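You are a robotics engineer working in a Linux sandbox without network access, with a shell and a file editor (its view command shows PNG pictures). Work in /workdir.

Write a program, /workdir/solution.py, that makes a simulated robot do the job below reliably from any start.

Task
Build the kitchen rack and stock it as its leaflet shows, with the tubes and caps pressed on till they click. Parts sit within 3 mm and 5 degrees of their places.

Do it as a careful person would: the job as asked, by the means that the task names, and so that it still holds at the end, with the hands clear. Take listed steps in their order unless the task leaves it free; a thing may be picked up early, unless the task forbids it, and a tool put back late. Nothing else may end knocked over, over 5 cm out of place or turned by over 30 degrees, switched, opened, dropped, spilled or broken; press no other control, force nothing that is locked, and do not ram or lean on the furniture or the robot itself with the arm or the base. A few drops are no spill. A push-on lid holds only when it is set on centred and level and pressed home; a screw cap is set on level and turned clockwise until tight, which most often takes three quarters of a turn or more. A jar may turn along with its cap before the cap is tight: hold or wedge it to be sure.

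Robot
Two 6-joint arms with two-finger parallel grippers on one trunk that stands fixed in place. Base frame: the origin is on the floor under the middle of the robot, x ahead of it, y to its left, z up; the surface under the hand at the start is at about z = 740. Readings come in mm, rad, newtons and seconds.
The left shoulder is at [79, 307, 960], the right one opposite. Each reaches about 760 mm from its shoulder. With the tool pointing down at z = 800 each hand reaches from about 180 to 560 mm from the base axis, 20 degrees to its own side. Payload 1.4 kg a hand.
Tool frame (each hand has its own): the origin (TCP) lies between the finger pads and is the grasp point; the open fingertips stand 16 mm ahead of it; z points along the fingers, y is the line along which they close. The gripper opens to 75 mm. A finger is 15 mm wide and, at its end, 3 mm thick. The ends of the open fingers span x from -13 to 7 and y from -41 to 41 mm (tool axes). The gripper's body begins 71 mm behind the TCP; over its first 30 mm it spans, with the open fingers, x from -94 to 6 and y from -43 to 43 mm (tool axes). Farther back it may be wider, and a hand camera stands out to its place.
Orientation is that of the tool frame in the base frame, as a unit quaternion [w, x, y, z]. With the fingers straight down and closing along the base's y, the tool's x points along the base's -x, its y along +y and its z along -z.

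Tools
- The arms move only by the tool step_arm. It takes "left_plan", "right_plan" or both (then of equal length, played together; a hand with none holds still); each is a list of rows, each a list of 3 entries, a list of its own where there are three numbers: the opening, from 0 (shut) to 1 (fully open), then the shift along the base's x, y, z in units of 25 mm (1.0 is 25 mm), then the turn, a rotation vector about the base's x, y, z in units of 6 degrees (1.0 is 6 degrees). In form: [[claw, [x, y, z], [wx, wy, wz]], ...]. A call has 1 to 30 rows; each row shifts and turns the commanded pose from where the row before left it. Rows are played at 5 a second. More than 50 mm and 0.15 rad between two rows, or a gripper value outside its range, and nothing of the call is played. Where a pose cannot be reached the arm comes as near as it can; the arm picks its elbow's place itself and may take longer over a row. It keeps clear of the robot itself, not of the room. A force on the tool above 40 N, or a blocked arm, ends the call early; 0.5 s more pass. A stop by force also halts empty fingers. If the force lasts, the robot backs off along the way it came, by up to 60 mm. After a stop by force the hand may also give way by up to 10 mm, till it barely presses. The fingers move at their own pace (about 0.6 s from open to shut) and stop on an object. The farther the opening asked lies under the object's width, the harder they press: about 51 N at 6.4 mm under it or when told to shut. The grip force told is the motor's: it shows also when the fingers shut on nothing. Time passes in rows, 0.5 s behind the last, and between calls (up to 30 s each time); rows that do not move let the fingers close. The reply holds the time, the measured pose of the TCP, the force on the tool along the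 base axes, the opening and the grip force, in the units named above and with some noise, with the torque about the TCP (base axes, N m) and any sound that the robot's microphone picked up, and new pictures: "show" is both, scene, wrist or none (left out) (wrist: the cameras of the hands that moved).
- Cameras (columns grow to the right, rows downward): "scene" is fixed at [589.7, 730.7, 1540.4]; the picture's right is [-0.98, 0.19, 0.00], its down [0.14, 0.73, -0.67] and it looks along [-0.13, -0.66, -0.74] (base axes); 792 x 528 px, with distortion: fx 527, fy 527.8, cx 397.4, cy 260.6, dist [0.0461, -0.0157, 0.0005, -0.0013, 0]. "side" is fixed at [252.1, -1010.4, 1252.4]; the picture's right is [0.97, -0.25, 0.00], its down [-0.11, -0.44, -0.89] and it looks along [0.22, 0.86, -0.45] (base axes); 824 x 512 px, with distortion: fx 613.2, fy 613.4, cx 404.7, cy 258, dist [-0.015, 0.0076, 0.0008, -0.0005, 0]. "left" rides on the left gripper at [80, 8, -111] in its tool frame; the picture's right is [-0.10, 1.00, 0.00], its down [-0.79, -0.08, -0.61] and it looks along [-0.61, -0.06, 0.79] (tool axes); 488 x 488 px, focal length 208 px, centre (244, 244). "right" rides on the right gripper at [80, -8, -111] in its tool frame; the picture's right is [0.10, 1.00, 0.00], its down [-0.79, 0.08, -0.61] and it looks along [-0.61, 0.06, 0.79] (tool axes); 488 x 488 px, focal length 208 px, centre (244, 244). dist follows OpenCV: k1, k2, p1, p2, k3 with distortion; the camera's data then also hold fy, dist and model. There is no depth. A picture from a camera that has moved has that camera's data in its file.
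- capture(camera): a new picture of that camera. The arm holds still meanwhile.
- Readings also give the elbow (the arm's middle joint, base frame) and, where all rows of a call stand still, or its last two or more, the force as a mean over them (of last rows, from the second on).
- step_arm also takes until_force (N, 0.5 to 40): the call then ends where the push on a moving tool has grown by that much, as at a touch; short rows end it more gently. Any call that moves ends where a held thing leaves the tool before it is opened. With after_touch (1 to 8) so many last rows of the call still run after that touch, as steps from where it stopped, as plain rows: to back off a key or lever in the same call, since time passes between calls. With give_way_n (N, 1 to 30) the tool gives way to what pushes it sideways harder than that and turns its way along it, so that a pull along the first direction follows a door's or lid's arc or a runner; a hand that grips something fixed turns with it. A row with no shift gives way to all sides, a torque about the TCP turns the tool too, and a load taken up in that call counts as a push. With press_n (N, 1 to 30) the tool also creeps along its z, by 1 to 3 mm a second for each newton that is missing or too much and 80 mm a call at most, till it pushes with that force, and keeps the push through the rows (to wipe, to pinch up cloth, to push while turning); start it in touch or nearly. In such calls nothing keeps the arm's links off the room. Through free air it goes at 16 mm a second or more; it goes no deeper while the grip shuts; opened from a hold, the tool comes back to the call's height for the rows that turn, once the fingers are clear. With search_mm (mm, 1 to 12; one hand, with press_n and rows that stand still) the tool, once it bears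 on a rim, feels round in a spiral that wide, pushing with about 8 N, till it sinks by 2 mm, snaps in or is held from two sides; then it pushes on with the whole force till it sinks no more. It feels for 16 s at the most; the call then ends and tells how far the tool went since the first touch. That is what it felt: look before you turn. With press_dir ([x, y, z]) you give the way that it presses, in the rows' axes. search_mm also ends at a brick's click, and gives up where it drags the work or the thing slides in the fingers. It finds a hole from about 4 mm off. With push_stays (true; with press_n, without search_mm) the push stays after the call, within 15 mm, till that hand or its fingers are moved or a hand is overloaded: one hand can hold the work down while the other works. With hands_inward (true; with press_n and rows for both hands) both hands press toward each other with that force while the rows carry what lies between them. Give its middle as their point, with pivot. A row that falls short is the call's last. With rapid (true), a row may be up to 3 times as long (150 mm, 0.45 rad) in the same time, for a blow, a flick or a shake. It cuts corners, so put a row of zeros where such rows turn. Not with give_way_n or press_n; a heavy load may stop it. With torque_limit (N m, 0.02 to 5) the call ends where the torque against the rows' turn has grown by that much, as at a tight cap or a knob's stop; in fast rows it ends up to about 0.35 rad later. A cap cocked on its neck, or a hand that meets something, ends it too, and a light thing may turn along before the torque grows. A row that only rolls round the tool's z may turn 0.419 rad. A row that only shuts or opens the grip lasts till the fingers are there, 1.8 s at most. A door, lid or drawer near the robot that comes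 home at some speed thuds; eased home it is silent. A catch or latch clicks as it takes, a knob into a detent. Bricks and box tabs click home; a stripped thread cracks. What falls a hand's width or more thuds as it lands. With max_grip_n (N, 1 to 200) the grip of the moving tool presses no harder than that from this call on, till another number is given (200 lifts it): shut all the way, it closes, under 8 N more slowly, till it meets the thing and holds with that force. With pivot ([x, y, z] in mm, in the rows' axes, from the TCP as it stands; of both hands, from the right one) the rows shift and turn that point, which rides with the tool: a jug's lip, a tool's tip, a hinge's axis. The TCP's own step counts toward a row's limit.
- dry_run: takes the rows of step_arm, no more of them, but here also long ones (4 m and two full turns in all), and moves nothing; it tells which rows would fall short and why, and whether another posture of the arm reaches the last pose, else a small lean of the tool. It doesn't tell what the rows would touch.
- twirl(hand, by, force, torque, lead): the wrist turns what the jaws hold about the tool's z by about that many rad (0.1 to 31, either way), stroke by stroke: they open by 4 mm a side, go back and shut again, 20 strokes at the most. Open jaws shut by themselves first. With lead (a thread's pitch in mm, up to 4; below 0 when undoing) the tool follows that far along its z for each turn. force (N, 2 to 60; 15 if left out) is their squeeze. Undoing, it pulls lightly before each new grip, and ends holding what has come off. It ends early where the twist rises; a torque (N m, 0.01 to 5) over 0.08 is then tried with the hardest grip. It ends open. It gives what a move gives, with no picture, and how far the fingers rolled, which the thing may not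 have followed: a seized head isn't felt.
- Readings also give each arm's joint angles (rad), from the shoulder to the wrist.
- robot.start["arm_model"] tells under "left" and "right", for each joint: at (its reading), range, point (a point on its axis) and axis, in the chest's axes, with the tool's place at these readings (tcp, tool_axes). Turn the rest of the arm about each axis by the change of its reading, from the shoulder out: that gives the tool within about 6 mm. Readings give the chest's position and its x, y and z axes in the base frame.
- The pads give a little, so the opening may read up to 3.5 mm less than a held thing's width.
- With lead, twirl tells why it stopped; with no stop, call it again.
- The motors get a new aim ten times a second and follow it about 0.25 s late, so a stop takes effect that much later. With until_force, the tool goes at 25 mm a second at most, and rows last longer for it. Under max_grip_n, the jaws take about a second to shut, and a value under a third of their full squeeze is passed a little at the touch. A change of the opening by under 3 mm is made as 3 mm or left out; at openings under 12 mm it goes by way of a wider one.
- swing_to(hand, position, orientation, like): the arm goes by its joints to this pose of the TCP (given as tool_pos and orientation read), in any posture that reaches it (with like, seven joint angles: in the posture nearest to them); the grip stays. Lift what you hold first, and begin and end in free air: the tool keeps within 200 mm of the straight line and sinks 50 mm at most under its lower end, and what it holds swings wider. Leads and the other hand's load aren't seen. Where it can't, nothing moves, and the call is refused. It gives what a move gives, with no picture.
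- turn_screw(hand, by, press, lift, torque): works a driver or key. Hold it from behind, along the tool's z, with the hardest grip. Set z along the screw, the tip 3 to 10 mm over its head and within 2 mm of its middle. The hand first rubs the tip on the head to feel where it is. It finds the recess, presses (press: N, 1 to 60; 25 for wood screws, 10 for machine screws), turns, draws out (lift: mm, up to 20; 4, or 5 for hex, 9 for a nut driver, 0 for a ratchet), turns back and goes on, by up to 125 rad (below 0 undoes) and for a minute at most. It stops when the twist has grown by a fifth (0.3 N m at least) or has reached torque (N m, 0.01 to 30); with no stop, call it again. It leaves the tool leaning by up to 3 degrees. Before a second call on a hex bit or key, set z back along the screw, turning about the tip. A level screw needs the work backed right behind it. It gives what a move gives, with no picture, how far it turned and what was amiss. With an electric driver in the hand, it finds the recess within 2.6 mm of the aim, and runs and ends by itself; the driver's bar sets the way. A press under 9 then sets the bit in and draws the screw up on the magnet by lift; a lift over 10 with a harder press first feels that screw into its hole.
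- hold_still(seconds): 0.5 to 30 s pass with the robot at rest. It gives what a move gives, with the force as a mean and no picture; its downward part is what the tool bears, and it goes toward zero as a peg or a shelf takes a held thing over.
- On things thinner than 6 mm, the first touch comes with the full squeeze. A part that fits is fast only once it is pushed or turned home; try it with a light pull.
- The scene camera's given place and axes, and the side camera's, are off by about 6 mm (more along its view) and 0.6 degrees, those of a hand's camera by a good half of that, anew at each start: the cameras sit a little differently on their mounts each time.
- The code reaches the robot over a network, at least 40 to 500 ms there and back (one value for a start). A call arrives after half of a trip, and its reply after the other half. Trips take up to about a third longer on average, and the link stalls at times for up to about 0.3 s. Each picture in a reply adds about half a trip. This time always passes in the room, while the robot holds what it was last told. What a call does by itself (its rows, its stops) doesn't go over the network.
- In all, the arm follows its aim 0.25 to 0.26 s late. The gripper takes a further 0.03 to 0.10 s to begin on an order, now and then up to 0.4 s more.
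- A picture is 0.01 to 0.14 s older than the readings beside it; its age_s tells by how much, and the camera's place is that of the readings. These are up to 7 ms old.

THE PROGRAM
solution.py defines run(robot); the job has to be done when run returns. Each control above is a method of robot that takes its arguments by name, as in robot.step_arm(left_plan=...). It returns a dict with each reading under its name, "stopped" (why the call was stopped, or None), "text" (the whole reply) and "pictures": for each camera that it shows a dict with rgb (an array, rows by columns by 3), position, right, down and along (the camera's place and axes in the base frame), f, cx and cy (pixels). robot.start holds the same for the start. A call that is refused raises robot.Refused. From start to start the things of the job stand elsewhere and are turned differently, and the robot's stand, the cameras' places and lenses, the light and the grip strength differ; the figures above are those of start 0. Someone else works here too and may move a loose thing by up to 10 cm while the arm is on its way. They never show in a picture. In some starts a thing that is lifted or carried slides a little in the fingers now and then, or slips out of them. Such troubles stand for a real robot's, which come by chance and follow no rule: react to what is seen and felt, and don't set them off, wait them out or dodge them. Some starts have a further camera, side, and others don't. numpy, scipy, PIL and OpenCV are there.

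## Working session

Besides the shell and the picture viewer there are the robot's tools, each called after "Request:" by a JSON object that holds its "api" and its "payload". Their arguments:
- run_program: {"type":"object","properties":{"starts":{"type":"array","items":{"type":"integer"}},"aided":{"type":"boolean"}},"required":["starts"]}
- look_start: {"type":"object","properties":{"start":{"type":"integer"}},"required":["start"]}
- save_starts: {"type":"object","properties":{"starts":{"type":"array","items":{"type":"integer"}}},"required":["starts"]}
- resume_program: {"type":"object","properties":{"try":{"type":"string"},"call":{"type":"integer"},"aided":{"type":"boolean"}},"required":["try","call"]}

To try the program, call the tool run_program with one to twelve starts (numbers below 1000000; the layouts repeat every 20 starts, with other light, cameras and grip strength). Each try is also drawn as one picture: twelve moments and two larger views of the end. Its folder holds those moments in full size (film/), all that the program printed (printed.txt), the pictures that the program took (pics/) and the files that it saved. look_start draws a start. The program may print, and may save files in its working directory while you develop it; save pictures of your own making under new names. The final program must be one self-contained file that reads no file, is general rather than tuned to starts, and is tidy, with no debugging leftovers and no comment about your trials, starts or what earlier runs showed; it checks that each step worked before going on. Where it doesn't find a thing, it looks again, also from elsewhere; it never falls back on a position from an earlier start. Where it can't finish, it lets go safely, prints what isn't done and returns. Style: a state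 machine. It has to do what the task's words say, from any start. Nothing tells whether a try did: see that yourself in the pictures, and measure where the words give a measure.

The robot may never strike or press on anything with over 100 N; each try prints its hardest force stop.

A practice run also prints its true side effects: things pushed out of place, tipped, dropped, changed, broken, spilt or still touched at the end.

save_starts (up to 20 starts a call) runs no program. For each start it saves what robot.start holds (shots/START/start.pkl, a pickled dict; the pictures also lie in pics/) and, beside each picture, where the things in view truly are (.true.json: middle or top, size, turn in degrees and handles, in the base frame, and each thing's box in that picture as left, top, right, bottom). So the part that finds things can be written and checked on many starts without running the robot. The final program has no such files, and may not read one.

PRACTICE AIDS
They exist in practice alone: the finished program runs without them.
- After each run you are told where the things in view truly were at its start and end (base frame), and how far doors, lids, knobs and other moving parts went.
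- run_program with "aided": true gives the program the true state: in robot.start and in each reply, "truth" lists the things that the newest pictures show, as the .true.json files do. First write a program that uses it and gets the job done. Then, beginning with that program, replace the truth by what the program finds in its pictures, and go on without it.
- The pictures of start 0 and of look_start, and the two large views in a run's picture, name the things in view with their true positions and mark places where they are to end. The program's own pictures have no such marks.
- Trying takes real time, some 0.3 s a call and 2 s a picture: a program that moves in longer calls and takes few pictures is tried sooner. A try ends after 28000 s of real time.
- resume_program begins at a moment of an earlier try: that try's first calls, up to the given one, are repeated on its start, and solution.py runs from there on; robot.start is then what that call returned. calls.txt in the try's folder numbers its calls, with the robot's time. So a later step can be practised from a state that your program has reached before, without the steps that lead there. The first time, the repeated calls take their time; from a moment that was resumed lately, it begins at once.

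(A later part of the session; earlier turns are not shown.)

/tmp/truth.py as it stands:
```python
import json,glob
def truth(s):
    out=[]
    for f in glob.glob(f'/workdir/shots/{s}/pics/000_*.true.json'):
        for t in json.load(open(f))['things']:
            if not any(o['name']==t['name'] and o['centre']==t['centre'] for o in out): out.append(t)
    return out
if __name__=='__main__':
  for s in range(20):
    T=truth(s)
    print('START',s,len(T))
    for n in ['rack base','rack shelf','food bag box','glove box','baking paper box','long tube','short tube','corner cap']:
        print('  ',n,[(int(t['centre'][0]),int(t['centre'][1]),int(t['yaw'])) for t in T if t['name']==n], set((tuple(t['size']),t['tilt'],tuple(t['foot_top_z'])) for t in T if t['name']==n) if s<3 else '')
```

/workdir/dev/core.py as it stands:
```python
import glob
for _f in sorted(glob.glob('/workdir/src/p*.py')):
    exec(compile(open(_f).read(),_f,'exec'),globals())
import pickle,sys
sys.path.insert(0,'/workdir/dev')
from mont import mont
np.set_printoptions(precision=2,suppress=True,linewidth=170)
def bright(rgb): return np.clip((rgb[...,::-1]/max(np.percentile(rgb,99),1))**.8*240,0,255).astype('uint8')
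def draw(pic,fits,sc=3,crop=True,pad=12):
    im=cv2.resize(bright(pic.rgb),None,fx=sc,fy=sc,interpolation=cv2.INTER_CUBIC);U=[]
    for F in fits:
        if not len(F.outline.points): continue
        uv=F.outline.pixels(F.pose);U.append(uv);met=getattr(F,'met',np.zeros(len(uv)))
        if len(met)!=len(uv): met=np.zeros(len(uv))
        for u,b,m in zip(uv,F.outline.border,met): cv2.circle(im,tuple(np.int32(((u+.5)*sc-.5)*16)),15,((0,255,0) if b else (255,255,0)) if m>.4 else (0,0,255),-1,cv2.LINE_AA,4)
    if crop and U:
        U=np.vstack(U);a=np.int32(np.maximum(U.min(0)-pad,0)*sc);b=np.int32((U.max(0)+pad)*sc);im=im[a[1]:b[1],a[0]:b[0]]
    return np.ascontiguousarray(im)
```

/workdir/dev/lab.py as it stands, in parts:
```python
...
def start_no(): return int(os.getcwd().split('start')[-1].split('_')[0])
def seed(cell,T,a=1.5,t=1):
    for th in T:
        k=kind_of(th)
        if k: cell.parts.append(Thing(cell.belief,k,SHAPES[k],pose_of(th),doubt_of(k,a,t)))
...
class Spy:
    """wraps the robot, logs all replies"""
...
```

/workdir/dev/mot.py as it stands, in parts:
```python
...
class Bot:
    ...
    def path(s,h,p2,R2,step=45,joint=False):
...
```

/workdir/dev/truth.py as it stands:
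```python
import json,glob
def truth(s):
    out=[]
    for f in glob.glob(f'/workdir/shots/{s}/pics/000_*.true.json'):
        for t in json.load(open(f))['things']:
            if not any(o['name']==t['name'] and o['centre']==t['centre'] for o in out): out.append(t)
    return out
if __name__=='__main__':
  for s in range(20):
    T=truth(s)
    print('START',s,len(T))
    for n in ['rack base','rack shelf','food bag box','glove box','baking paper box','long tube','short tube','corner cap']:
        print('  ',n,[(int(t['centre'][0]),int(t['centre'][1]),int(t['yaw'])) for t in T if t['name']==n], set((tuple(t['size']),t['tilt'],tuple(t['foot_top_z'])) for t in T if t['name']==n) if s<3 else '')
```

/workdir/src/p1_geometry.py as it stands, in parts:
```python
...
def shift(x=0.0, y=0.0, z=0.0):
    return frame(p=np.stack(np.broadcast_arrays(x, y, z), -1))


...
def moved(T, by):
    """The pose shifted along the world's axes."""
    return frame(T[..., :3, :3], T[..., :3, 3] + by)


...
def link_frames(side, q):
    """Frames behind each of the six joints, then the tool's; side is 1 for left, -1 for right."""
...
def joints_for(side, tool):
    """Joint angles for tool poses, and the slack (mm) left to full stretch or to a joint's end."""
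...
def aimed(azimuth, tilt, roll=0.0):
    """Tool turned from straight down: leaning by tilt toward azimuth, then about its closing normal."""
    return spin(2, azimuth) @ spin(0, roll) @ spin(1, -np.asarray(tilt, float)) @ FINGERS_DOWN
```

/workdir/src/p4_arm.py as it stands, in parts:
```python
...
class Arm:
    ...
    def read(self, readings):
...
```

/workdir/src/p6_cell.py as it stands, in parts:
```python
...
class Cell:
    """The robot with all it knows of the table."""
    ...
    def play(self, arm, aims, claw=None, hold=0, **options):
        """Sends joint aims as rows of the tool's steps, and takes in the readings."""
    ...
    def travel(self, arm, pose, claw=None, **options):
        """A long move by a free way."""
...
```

Request:
{"api": "run_program", "payload": {"starts": [1]}}

```text
start 1: the program ran to its end; ended at 30 s after 21 calls; force stops 0; side effects: none; picture: runs/007_start1/film.png
truly, at the start (base frame, mm): rack base middle [551.0, 110.0, 757.0], turned -90.0 degrees; rack shelf middle [657.0, 457.0, 762.0], turned -88.0 degrees; rack shelf middle [675.0, -260.0, 762.0], turned 120.0 degrees; food bag box middle [485.0, 389.0, 765.0], turned -86.0 degrees; glove box middle [477.0, -179.0, 758.0], turned 110.0 degrees; baking paper box middle [696.0, 157.0, 760.0], turned -88.0 degrees; long tube middle [536.0, 551.0, 751.0], turned -161.0 degrees; short tube middle [488.0, 260.0, 751.0], turned 12.0 degrees; corner cap middle [395.0, 420.0, 750.0], turned -44.0 degrees; long tube middle [341.0, 151.0, 751.0], turned 105.0 degrees; short tube middle [318.0, -1.0, 751.0], turned -122.0 degrees; corner cap middle [399.0, 294.0, 750.0], turned -87.0 degrees; long tube middle [295.0, 276.0, 751.0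], turned -98.0 degrees; short tube middle [348.0, -152.0, 751.0], turned -55.0 degrees; corner cap middle [385.0, -39.0, 750.0], turned 73.0 degrees; long tube middle [372.0, 534.0, 751.0], turned 33.0 degrees
truly, at the end (base frame, mm): rack base middle [551.0, 110.0, 757.0], turned -90.0 degrees; rack shelf middle [657.0, 457.0, 762.0], turned -88.0 degrees; rack shelf middle [675.0, -260.0, 762.0], turned 120.0 degrees; food bag box middle [485.0, 389.0, 765.0], turned -86.0 degrees; glove box middle [477.0, -179.0, 758.0], turned 110.0 degrees; baking paper box middle [696.0, 157.0, 760.0], turned -88.0 degrees; long tube middle [536.0, 551.0, 751.0], turned -161.0 degrees; short tube middle [488.0, 260.0, 751.0], turned 12.0 degrees; corner cap middle [395.0, 420.0, 750.0], turned -44.0 degrees; long tube middle [341.0, 151.0, 751.0], turned 105.0 degrees; short tube middle [318.0, -1.0, 751.0], turned -122.0 degrees; corner cap middle [399.0, 294.0, 750.0], turned -87.0 degrees; long tube middle [295.0, 276.0, 751.0], turned -98.0 degrees; short tube middle [348.0, -152.0, 751.0], turned -55.0 degrees; corner cap middle [385.0, -39.0, 750.0], turned 73.0 degrees; long tube middle [372.0, 534.0, 751.0], turned 33.0 degrees
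28844 [ 4.6  10.33 10.08] 2.2211307420551636
#7 t14.1  glide(0, 0, -30): pos [475.41 221.83 833.05] miss [-3.77 -0.24 -2.75] 0.51 aim-q [ 0.03  0.38 -0.26 -0.4   0.55  0.4 ] F [-0.4  0.4  1.9] w 74.9 g 0.0  
#8 t14.8  glide(1, 0, 0): pos [481.13 221.93 835.7 ] miss [ 0.95 -0.13 -0.1 ] 0.19 aim-q [-0.06  0.31 -0.37  0.82  0.42 -0.52] F [-4.1 -0.3  0.6] w 74.9 g 0.1  
#9 t15.6  glide(-1, 1, 0): pos [475.84 223.02 833.9 ] miss [-3.35 -0.05 -1.9 ] 0.61 aim-q [-0.07 -0.18  0.01  0.33 -0.54 -0.45] F [ 5.2 -0.6 -3.1] w 74.9 g 0.1  
#10 t16.4  glide(0, -1, 1): pos [480.8  222.02 839.47] miss [ 1.62 -0.04  2.67] 0.42 aim-q [-0.04 -0.12 -0.2  -0.54 -0.51  0.37] F [ 1.1 -0.1 -4.1] w 74.9 g 0.0  
#11 t17.9  glide(0, 0, 29): pos [482.77 222.09 869.25] miss [3.59 0.02 3.46] 0.39 aim-q [-0.01 -0.48  0.36  0.1  -0.48  0.23] F [ 1.   0.  -3.5] w 74.9 g 0.0  
#12 t21.3 travel: pos [410.83 107.97 857.37] miss [-0.86  1.6  -0.52] 0.55 aim-q [ 0.24 -0.21  0.29 -0.83  0.74  0.94] F [ 3.7 -3.7 -1. ] w 74.9 g 0.1  
#13 t22.1  settle: pos [413.48 104.99 859.91] miss [ 1.79 -1.38  2.02] 0.48 aim-q [ 0.03  0.19 -0.02 -0.65  0.28  0.32] F [-3.2  3.3  1.2] w 74.9 g 0.1  
#14 t22.9  settle: pos [410.77 107.02 856.75] miss [-0.92  0.65 -1.14] 0.34 aim-q [-0.18 -0.12  0.03 -0.28 -0.77 -0.87] F [ 2.1 -2.3 -1.2] w 74.9 g 0.1  
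#15 t23.6  settle: pos [412.76 105.33 859.26] miss [ 1.07 -1.04  1.36] 0.55 aim-q [ 0.03 -0.04 -0.39  1.   -0.28 -0.52] F [-0.1 -0.3 -3.7] w 74.9 g 0.0  
#16 t24.6  look: pos [413.   105.12 859.6 ] miss [ 1.31 -1.25  1.71] 0.49 aim-q [ 0.03 -0.05 -0.25  0.69 -0.27 -0.46] F [ 0.1  -0.43 -3.78] w 74.9 g 0.0  
   fit 0.8208017100849094 [4.8  1.29 7.19] 1.6631446897627358
#17 t26.3  glide(0, 0, -30): pos [412.09 109.96 824.26] miss [-1.8   1.09 -1.18] 0.48 aim-q [ 0.13  0.32  0.14 -0.73  0.13 -0.04] F [0.6 0.1 3.2] w 74.9 g 0.0  
#18 t27.1  glide(1, 0, 0): pos [415.74 107.73 826.27] miss [ 0.84 -1.13  0.83] 0.31 aim-q [-0.11  0.37 -0.29 -0.44  0.41  0.39] F [-3.3  3.7  0.5] w 74.9 g 0.0  
#19 t27.9  glide(-1, 1, 0): pos [413.33 112.1  825.5 ] miss [-0.57  2.23  0.06] 0.26 aim-q [ 0.15  0.08  0.04  0.54  0.39 -0.49] F [ 2.8 -2.9 -2.4] w 74.9 g 0.1  
#20 t28.6  glide(0, -1, 1): pos [415.58 108.99 828.01] miss [1.68 0.13 1.57] 0.47 aim-q [ 0.15  0.45 -0.32  0.8   0.55  0.11] F [-2.2  2.5  0.5] w 74.9 g 0.0  
#21 t30.2  glide(0, 0, 29): pos [415.81 106.69 858.87] miss [ 1.92 -2.17  3.43] 0.52 aim-q [ 0.05 -0.11 -0.08  0.48  0.55 -0.5 ] F [ 0.4 -0.3 -3.2] w 74.9 g 0.2  
skip
```

```bash
cd /workdir; head -9 runs/007_start1/printed.txt; cat > solution.py <<'E'
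import sys
sys.path.insert(0,'/workdir/dev')
from lab import *
def run(robot):
    robot=Spy(robot);c=Cell(robot);seed(c,truth(start_no()%20));L,R=c.arms
    c.travel(L,shift(520,250,900)@aimed(-10*DEG,45*DEG))
    c.play(L,[],hold=5);a0=L.aim.copy();q0=L.q.copy();out=open('o.txt','w')
    def p(tag): print(tag,robot.last['t'],'cmd',np.degrees(L.aim-a0),'q',np.degrees(L.q-a0),'F',L.force,file=out)
    p('0')
    for d in [.15]*8+[-.15]*14:
        c.play(L,[L.aim+d*DEG]);p('step')
    for n in (1,1,5,20): c.play(L,[],hold=n);p('wait')
    for d in (2,-2,1.4,-1.4):
        c.play(L,[L.aim+d*DEG]);p('jump');c.play(L,[],hold=3);p(' wait')
    for d in (2,-2,1.4,-1.4):
        c.play(L,[L.aim+d*DEG*(i+1)/8 for i in range(8)]);p('ramp');c.play(L,[],hold=3);p(' wait')
E
```

```text
0.8563924479450844
0.7390628258617281
skip
#2 t7.8 travel: pos [480.88 219.89 866.38] miss [-2.91  0.44 -3.33] 0.83 aim-q [-0.09  0.25 -0.02 -0.54 -0.83 -0.77] F [0.7 0.  1.6] w 74.9 g 0.0  
#3 t9.1  settle: pos [488.42 219.59 873.83] miss [4.63 0.14 4.12] 1.08 aim-q [ 0.01 -0.27  0.38 -0.17 -0.22 -0.03] F [-0.8 -0.7 -1.4] w 74.9 g 0.1  
#4 t10.5  settle: pos [481.39 219.11 868.65] miss [-2.4  -0.34 -1.05] 0.42 aim-q [ 0.09 -0.05 -0.16 -0.29  0.86  0.81] F [ 6.7  1.6 -1.6] w 74.9 g 0.0  
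#5 t11.3  settle: pos [483.58 219.29 870.68] miss [-0.21 -0.16  0.98] 0.24 aim-q [ 0.17  0.37 -0.34  0.3   0.67  0.6 ] F [-3.3 -0.3 -1.3] w 74.9 g 0.1  
#6 t12.2  look: pos [483.51 219.39 870.54] miss [-0.28 -0.06  0.84] 0.25 aim-q [ 0.23  0.37 -0.44  0.48  0.68  0.42] F [-4.7  -0.53 -0.15] w 74.9 g 0.2  
   fit 0.8501671949428844 [ 4.6  10.33 10.08] 2.2211307420551636
```

Request:
{"api": "run_program", "payload": {"starts": [1]}}

```text
start 1: the program ran to its end; ended at 51 s after 44 calls; force stops 0; side effects: none; picture: runs/008_start1/film.png
truly, at the start (base frame, mm): rack base middle [551.0, 110.0, 757.0], turned -90.0 degrees; rack shelf middle [657.0, 457.0, 762.0], turned -88.0 degrees; rack shelf middle [675.0, -260.0, 762.0], turned 120.0 degrees; food bag box middle [485.0, 389.0, 765.0], turned -86.0 degrees; glove box middle [477.0, -179.0, 758.0], turned 110.0 degrees; baking paper box middle [696.0, 157.0, 760.0], turned -88.0 degrees; long tube middle [536.0, 551.0, 751.0], turned -161.0 degrees; short tube middle [488.0, 260.0, 751.0], turned 12.0 degrees; corner cap middle [395.0, 420.0, 750.0], turned -44.0 degrees; long tube middle [341.0, 151.0, 751.0], turned 105.0 degrees; short tube middle [318.0, -1.0, 751.0], turned -122.0 degrees; corner cap middle [399.0, 294.0, 750.0], turned -87.0 degrees; long tube middle [295.0, 276.0, 751.0], turned -98.0 degrees; short tube middle [348.0, -152.0, 751.0], turned -55.0 degrees; corner cap middle [385.0, -39.0, 750.0], turned 73.0 degrees; long tube middle [372.0, 534.0, 751.0], turned 33.0 degrees
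truly, at the end (base frame, mm): rack base middle [551.0, 110.0, 757.0], turned -90.0 degrees; rack shelf middle [657.0, 457.0, 762.0], turned -88.0 degrees; rack shelf middle [675.0, -260.0, 762.0], turned 120.0 degrees; food bag box middle [485.0, 389.0, 765.0], turned -86.0 degrees; glove box middle [477.0, -179.0, 758.0], turned 110.0 degrees; baking paper box middle [696.0, 157.0, 760.0], turned -88.0 degrees; long tube middle [536.0, 551.0, 751.0], turned -161.0 degrees; short tube middle [488.0, 260.0, 751.0], turned 12.0 degrees; corner cap middle [395.0, 420.0, 750.0], turned -44.0 degrees; long tube middle [341.0, 151.0, 751.0], turned 105.0 degrees; short tube middle [318.0, -1.0, 751.0], turned -122.0 degrees; corner cap middle [399.0, 294.0, 750.0], turned -87.0 degrees; long tube middle [295.0, 276.0, 751.0], turned -98.0 degrees; short tube middle [348.0, -152.0, 751.0], turned -55.0 degrees; corner cap middle [385.0, -39.0, 750.0], turned 73.0 degrees; long tube middle [372.0, 534.0, 751.0], turned 33.0 degrees
```

```bash
cd /workdir; cat runs/008_start1/o.txt
```

```text
0 4.4 cmd [0. 0. 0. 0. 0. 0.] q [-0.06 -0.11 -0.36  0.96  0.15  0.58] F [ 0.32 -0.66  2.12]
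step 5.1 cmd [0.15 0.15 0.15 0.15 0.15 0.15] q [ 0.07 -0.05  0.21  0.45  0.15  0.45] F [ 0.4 -0.9  2.3]
step 5.9 cmd [0.3 0.3 0.3 0.3 0.3 0.3] q [0.3  0.03 0.41 0.05 0.27 0.52] F [-1.3  1.8  1. ]
step 6.7 cmd [0.45 0.45 0.45 0.45 0.45 0.45] q [0.28 0.13 0.44 0.03 0.19 0.65] F [-0.4  1.4  1.6]
step 7.6 cmd [0.6 0.6 0.6 0.6 0.6 0.6] q [0.68 0.19 0.75 0.01 0.59 0.65] F [-0.4  0.9  1.6]
step 8.4 cmd [0.75 0.75 0.75 0.75 0.75 0.75] q [0.51 0.35 0.74 0.22 0.4  0.67] F [-0.2 -0.2  1.9]
step 9.1 cmd [0.9 0.9 0.9 0.9 0.9 0.9] q [0.8  0.58 0.85 0.5  0.62 0.63] F [-0.4  0.5  2.9]
step 10.0 cmd [1.05 1.05 1.05 1.05 1.05 1.05] q [1.11 0.78 1.05 0.72 0.88 0.71] F [-5.3  1.5  0.5]
step 10.8 cmd [1.2 1.2 1.2 1.2 1.2 1.2] q [1.29 0.9  1.1  1.05 1.   0.86] F [-5.3  1.7  0.3]
step 11.5 cmd [1.05 1.05 1.05 1.05 1.05 1.05] q [1.14 0.88 1.14 1.04 0.94 0.86] F [-2.1  0.2  0.1]
step 12.4 cmd [0.9 0.9 0.9 0.9 0.9 0.9] q [0.89 0.88 0.61 1.1  0.82 0.77] F [ 1.4 -1.1  0.6]
step 13.2 cmd [0.75 0.75 0.75 0.75 0.75 0.75] q [0.77 0.84 0.81 1.05 0.78 0.79] F [ 4.5 -0.8  0.1]
step 13.9 cmd [0.6 0.6 0.6 0.6 0.6 0.6] q [0.61 0.88 0.45 1.22 0.71 0.77] F [-1.4  0.2 -2.6]
step 14.7 cmd [0.45 0.45 0.45 0.45 0.45 0.45] q [0.5  0.7  0.51 0.98 0.75 0.65] F [-1.3 -1.  -2.1]
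step 15.4 cmd [0.3 0.3 0.3 0.3 0.3 0.3] q [0.34 0.63 0.28 0.97 0.8  0.6 ] F [ 1.  -1.1 -2.9]
step 16.3 cmd [0.15 0.15 0.15 0.15 0.15 0.15] q [0.04 0.4  0.2  0.87 0.42 0.56] F [ 2.1 -1.5 -2.3]
step 17.2 cmd [0. 0. 0. 0. 0. 0.] q [ 0.13  0.33 -0.08  0.87  0.4   0.42] F [ 3.1 -0.4 -2.4]
step 17.9 cmd [-0.15 -0.15 -0.15 -0.15 -0.15 -0.15] q [-0.21  0.02 -0.26  0.49  0.1   0.32] F [ 6.6 -1.2 -0.7]
step 18.7 cmd [-0.3 -0.3 -0.3 -0.3 -0.3 -0.3] q [-0.24  0.11 -0.62  0.4   0.08  0.3 ] F [-1.8 -0.1 -1.9]
step 19.5 cmd [-0.45 -0.45 -0.45 -0.45 -0.45 -0.45] q [-0.29 -0.06 -0.66  0.35  0.09  0.37] F [ 0.5 -0.8 -2.7]
step 20.2 cmd [-0.6 -0.6 -0.6 -0.6 -0.6 -0.6] q [-0.49 -0.22 -0.8   0.29 -0.17 -0.35] F [ 2.3 -0.3 -2.1]
step 21.0 cmd [-0.75 -0.75 -0.75 -0.75 -0.75 -0.75] q [-0.75 -0.28 -0.99  0.28 -0.52 -0.34] F [ 1.1 -0.2 -3.9]
step 21.8 cmd [-0.9 -0.9 -0.9 -0.9 -0.9 -0.9] q [-0.84 -0.54 -0.99 -0.05 -0.58 -0.65] F [ 1.8 -1.1 -1.4]
wait 22.5 cmd [-0.9 -0.9 -0.9 -0.9 -0.9 -0.9] q [-0.85 -0.63 -0.86 -0.34 -0.59 -0.65] F [ 3.01 -1.   -1.58]
wait 23.3 cmd [-0.9 -0.9 -0.9 -0.9 -0.9 -0.9] q [-0.85 -0.63 -0.86 -0.34 -0.59 -0.65] F [ 3.76 -0.58 -0.96]
wait 24.9 cmd [-0.9 -0.9 -0.9 -0.9 -0.9 -0.9] q [-0.85 -0.64 -0.87 -0.32 -0.59 -0.65] F [ 3.46 -0.5  -0.96]
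wait 29.6 cmd [-0.9 -0.9 -0.9 -0.9 -0.9 -0.9] q [-0.81 -0.7  -0.8  -0.44 -0.45 -0.67] F [ 3.02 -0.53 -1.09]
jump 30.5 cmd [1.1 1.1 1.1 1.1 1.1 1.1] q [0.93 1.19 0.81 0.31 0.32 0.38] F [-2.1  0.4  1.7]
 wait 31.7 cmd [1.1 1.1 1.1 1.1 1.1 1.1] q [1.06 1.28 0.83 0.56 0.77 0.46] F [-3.8   1.13  0.99]
jump 32.5 cmd [-0.9 -0.9 -0.9 -0.9 -0.9 -0.9] q [-0.56 -0.52 -0.54 -0.5   0.08 -0.26] F [ 0.   0.3 -1.7]
 wait 33.7 cmd [-0.9 -0.9 -0.9 -0.9 -0.9 -0.9] q [-0.59 -0.54 -0.55 -0.61 -0.14 -0.45] F [ 0.52 -0.34 -2.58]
jump 34.4 cmd [0.5 0.5 0.5 0.5 0.5 0.5] q [ 0.7   0.07  0.87 -0.34  0.2  -0.05] F [-1.3  0.6  1.7]
 wait 35.6 cmd [0.5 0.5 0.5 0.5 0.5 0.5] q [ 0.7   0.03  1.16 -0.6   0.24  0.05] F [-0.18  0.77  1.98]
jump 36.4 cmd [-0.9 -0.9 -0.9 -0.9 -0.9 -0.9] q [-0.55 -0.78 -0.67 -0.27 -0.23 -0.13] F [ 0.8 -0.5 -2.5]
 wait 37.5 cmd [-0.9 -0.9 -0.9 -0.9 -0.9 -0.9] q [-0.55 -0.82 -0.64 -0.36 -0.21 -0.37] F [ 0.92 -0.85 -2.07]
ramp 39.7 cmd [1.1 1.1 1.1 1.1 1.1 1.1] q [1.1  0.81 1.53 0.22 0.73 0.64] F [0.  0.7 2.2]
 wait 40.9 cmd [1.1 1.1 1.1 1.1 1.1 1.1] q [0.98 0.92 1.61 0.03 0.8  0.62] F [-3.43  0.48  0.89]
ramp 43.0 cmd [-0.9 -0.9 -0.9 -0.9 -0.9 -0.9] q [-0.81 -0.53 -1.04 -0.13 -0.51 -0.52] F [ 0.4 -0.1 -2. ]
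 wait 44.2 cmd [-0.9 -0.9 -0.9 -0.9 -0.9 -0.9] q [-0.81 -0.51 -1.12 -0.07 -0.51 -0.52] F [ 0.22 -0.76 -3.03]
ramp 46.4 cmd [0.5 0.5 0.5 0.5 0.5 0.5] q [ 0.32  0.4   0.69 -0.23  0.09 -0.26] F [-4.5  0.4 -0.8]
 wait 47.5 cmd [0.5 0.5 0.5 0.5 0.5 0.5] q [ 0.33  0.42  0.72 -0.29  0.13 -0.15] F [-4.38  0.66  0.24]
ramp 49.7 cmd [-0.9 -0.9 -0.9 -0.9 -0.9 -0.9] q [-0.65 -0.62 -0.6  -0.33 -0.24 -0.34] F [ 1.2 -1.1 -2.7]
 wait 50.9 cmd [-0.9 -0.9 -0.9 -0.9 -0.9 -0.9] q [-0.67 -0.63 -0.65 -0.28 -0.25 -0.36] F [ 1.36 -0.83 -2.55]
```

```bash
cd /workdir; cat > solution.py <<'E'
import sys
sys.path.insert(0,'/workdir/dev')
from lab import *
def run(robot):
    robot=Spy(robot);c=Cell(robot);seed(c,truth(start_no()%20));L,R=c.arms
    c.travel(L,shift(520,250,900)@aimed(-10*DEG,45*DEG))
    c.play(L,[],hold=5);C=link_frames(1,L.aim)[-1];out=open('o.txt','w')
    def go(tag,d,n=1,hold=0,**kw):
        nonlocal C
        d=np.array(d,float);r=robot.step_arm(left_plan=[[1,(d/25/n).tolist(),[0,0,0]]]*n+[[1,[0,0,0],[0,0,0]]]*hold,**kw);L.read(r);C=moved(C,d)
        print(tag,r['t'],'e',L.reading[:3,3]-C[:3,3],'q',np.degrees(L.q-joints_for(1,C)[0]),file=out)
    for i in range(6): go('tiny',(0,0,.02))
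    for i in range(6): go('.3',(0,0,-.3))
    for i in range(8): go('z1',(0,0,-1))
    for i in range(8): go('z1 hold',(0,0,-1),1,3)
    for i in range(8): go('z2 slow',(0,0,-2),6)
    for i in range(6): go('y1',(0,1,0))
    for i in range(6): go('z5 uf',(0,0,-5),1,until_force=20)
    for i in range(6): go('z10',(0,0,10),3)
E
```

```text
(no output)
```

Request:
{"api": "run_program", "payload": {"starts": [1]}}

```text
start 1: the program ran to its end; ended at 61 s after 56 calls; force stops 0; side effects: none; picture: runs/009_start1/film.png
truly, at the start (base frame, mm): rack base middle [551.0, 110.0, 757.0], turned -90.0 degrees; rack shelf middle [657.0, 457.0, 762.0], turned -88.0 degrees; rack shelf middle [675.0, -260.0, 762.0], turned 120.0 degrees; food bag box middle [485.0, 389.0, 765.0], turned -86.0 degrees; glove box middle [477.0, -179.0, 758.0], turned 110.0 degrees; baking paper box middle [696.0, 157.0, 760.0], turned -88.0 degrees; long tube middle [536.0, 551.0, 751.0], turned -161.0 degrees; short tube middle [488.0, 260.0, 751.0], turned 12.0 degrees; corner cap middle [395.0, 420.0, 750.0], turned -44.0 degrees; long tube middle [341.0, 151.0, 751.0], turned 105.0 degrees; short tube middle [318.0, -1.0, 751.0], turned -122.0 degrees; corner cap middle [399.0, 294.0, 750.0], turned -87.0 degrees; long tube middle [295.0, 276.0, 751.0], turned -98.0 degrees; short tube middle [348.0, -152.0, 751.0], turned -55.0 degrees; corner cap middle [385.0, -39.0, 750.0], turned 73.0 degrees; long tube middle [372.0, 534.0, 751.0], turned 33.0 degrees
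truly, at the end (base frame, mm): rack base middle [551.0, 110.0, 757.0], turned -90.0 degrees; rack shelf middle [657.0, 457.0, 762.0], turned -88.0 degrees; rack shelf middle [675.0, -260.0, 762.0], turned 120.0 degrees; food bag box middle [485.0, 389.0, 765.0], turned -86.0 degrees; glove box middle [477.0, -179.0, 758.0], turned 110.0 degrees; baking paper box middle [696.0, 157.0, 760.0], turned -88.0 degrees; long tube middle [536.0, 551.0, 751.0], turned -161.0 degrees; short tube middle [488.0, 260.0, 751.0], turned 12.0 degrees; corner cap middle [395.0, 420.0, 750.0], turned -44.0 degrees; long tube middle [341.0, 151.0, 751.0], turned 105.0 degrees; short tube middle [318.0, -1.0, 751.0], turned -122.0 degrees; corner cap middle [399.0, 294.0, 750.0], turned -87.0 degrees; long tube middle [295.0, 276.0, 751.0], turned -98.0 degrees; short tube middle [348.0, -152.0, 751.0], turned -55.0 degrees; corner cap middle [385.0, -39.0, 750.0], turned 73.0 degrees; long tube middle [372.0, 534.0, 751.0], turned 33.0 degrees
```

```bash
cd /workdir; cat runs/009_start1/o.txt
```

```text
tiny 5.2 e [-1.73  0.5   0.29] q [ 0.04 -0.22 -0.01  0.59  0.3   0.24]
tiny 5.9 e [-1.73  0.5   0.27] q [ 0.04 -0.21 -0.01  0.58  0.3   0.24]
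tiny 6.7 e [-1.83  0.5   0.15] q [ 0.04 -0.22  0.03  0.55  0.3   0.24]
tiny 7.5 e [-1.83  0.6   0.03] q [ 0.03 -0.21  0.05  0.52  0.29  0.23]
tiny 8.2 e [-1.83  0.6   0.01] q [ 0.03 -0.21  0.05  0.52  0.29  0.23]
tiny 9.0 e [-1.83  0.6  -0.11] q [ 0.03 -0.2   0.07  0.49  0.29  0.23]
.3 9.7 e [-1.93  0.6   0.19] q [ 0.03 -0.25  0.06  0.55  0.29  0.23]
.3 10.5 e [-1.93  0.6   0.39] q [ 0.03 -0.27  0.03  0.6   0.29  0.23]
.3 11.3 e [-1.93  0.6   0.69] q [ 0.03 -0.3  -0.    0.66  0.29  0.23]
.3 12.0 e [-1.83  0.6   0.99] q [ 0.03 -0.31 -0.06  0.73  0.29  0.23]
.3 12.9 e [-1.23  1.3   1.09] q [-0.14 -0.21 -0.22  0.8   0.07  0.16]
.3 13.8 e [-1.63  0.1   0.79] q [ 0.05 -0.24 -0.1   0.7   0.2   0.29]
z1 14.6 e [-1.33  0.8   0.89] q [-0.01 -0.21 -0.18  0.75  0.26  0.21]
z1 15.4 e [-1.13  0.8   1.99] q [-0.06 -0.32 -0.23  0.81  0.12  0.21]
z1 16.3 e [-1.13  1.    1.89] q [-0.09 -0.32 -0.21  0.79  0.1   0.19]
z1 17.1 e [-0.73  1.1   2.29] q [-0.11 -0.29 -0.36  0.91  0.09  0.18]
z1 17.8 e [-1.23  1.1   2.19] q [-0.11 -0.38 -0.21  0.85  0.09  0.18]
z1 18.6 e [-1.23  0.3   1.69] q [ 0.01 -0.27 -0.3   0.92  0.17  0.27]
z1 19.4 e [-1.23 -0.    0.99] q [ 0.06 -0.19 -0.22  0.77  0.21  0.3 ]
z1 20.1 e [-1.03  0.5   1.69] q [-0.02 -0.23 -0.34  0.94  0.15  0.24]
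z1 hold 21.5 e [-0.93  0.8   1.59] q [-0.01 -0.26 -0.22  0.74  0.26  0.21]
z1 hold 22.8 e [-1.03  1.    0.29] q [-0.04 -0.14 -0.04  0.45  0.24  0.19]
z1 hold 24.2 e [-1.03  0.4  -0.21] q [-0.   -0.03 -0.13  0.52  0.16  0.25]
z1 hold 25.6 e [-0.83  0.7   0.59] q [-0.05 -0.13 -0.14  0.52  0.13  0.22]
z1 hold 26.9 e [-1.73  0.7   0.39] q [-0.05 -0.24 -0.01  0.61  0.09  0.12]
z1 hold 28.3 e [-1.63  0.6   0.49] q [-0.03 -0.23 -0.04  0.63  0.15  0.24]
z1 hold 29.6 e [-1.73  0.8   0.19] q [-0.05 -0.22  0.02  0.56  0.13  0.22]
z1 hold 31.0 e [-1.73  0.2   0.19] q [ 0.03 -0.16 -0.12  0.76  0.14  0.17]
z2 slow 32.8 e [-1.33  0.8   1.09] q [-0.06 -0.29 -0.05  0.59  0.12  0.22]
z2 slow 34.5 e [-0.73  0.8   1.39] q [-0.07 -0.21 -0.23  0.71  0.12  0.21]
z2 slow 36.3 e [-2.53  0.7  -0.31] q [-0.03 -0.27  0.17  0.57  0.14  0.23]
z2 slow 38.1 e [-1.93  1.2   0.79] q [-0.06 -0.34  0.04  0.67  0.23  0.17]
z2 slow 39.8 e [-1.53  0.7   2.39] q [-0.04 -0.49 -0.11  0.86  0.14  0.23]
z2 slow 41.6 e [-1.83  0.1   1.59] q [ 0.05 -0.44  0.04  0.66  0.2   0.3 ]
z2 slow 43.4 e [-1.63  0.3   1.39] q [ 0.02 -0.31 -0.24  1.01  0.17  0.27]
z2 slow 45.1 e [-1.03  0.2   2.59] q [ 0.02 -0.39 -0.39  1.14  0.13  0.16]
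y1 45.9 e [-1.53  0.2   2.09] q [ 0.09 -0.42 -0.2   0.98  0.33  0.27]
y1 46.6 e [-1.53 -0.8   1.99] q [ 0.24 -0.39 -0.21  0.96  0.44  0.38]
y1 47.4 e [-1.93 -0.1   0.89] q [ 0.14 -0.31 -0.11  0.88  0.36  0.3 ]
y1 48.2 e [-2.03  0.2   0.69] q [ 0.1  -0.33  0.02  0.7   0.39  0.39]
y1 48.9 e [-2.23  0.3   0.79] q [ 0.09 -0.38  0.07  0.71  0.38  0.38]
y1 49.7 e [-2.33 -0.    0.69] q [ 0.13 -0.38  0.1   0.67  0.42  0.42]
z5 uf 50.5 e [-3.13  0.9   3.69] q [ 0.01 -0.93  0.07  1.26  0.33  0.32]
z5 uf 51.2 e [-2.73  1.    2.99] q [-0.02 -0.79  0.08  1.07  0.26  0.19]
z5 uf 52.0 e [-2.73  0.2   2.99] q [ 0.09 -0.79  0.08  1.07  0.3   0.17]
z5 uf 52.8 e [-2.03 -0.4   2.69] q [ 0.18 -0.63 -0.08  1.06  0.35  0.23]
z5 uf 53.5 e [-2.63 -0.7   2.09] q [ 0.22 -0.65  0.13  0.88  0.34  0.16]
z5 uf 54.3 e [-2.63  0.1   1.89] q [ 0.11 -0.64  0.18  0.82  0.3   0.18]
z10 55.4 e [ 0.37  0.8  -0.21] q [ 0.02  0.04  0.06 -0.21  0.39  0.19]
z10 56.6 e [ 0.97  0.2  -0.01] q [ 0.05  0.09  0.04 -0.39  0.3   0.25]
z10 57.8 e [ 1.17  0.1  -0.21] q [ 0.07  0.15  0.01 -0.41  0.31  0.26]
z10 58.9 e [ 1.77 -1.1  -0.21] q [ 0.23  0.27 -0.17 -0.36  0.39  0.27]
z10 60.1 e [ 0.77  0.5  -0.31] q [ 0.01  0.06  0.15 -0.47  0.27  0.22]
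z10 61.2 e [ 1.47  0.2  -2.11] q [ 0.05  0.43  0.04 -0.62  0.3   0.24]
```

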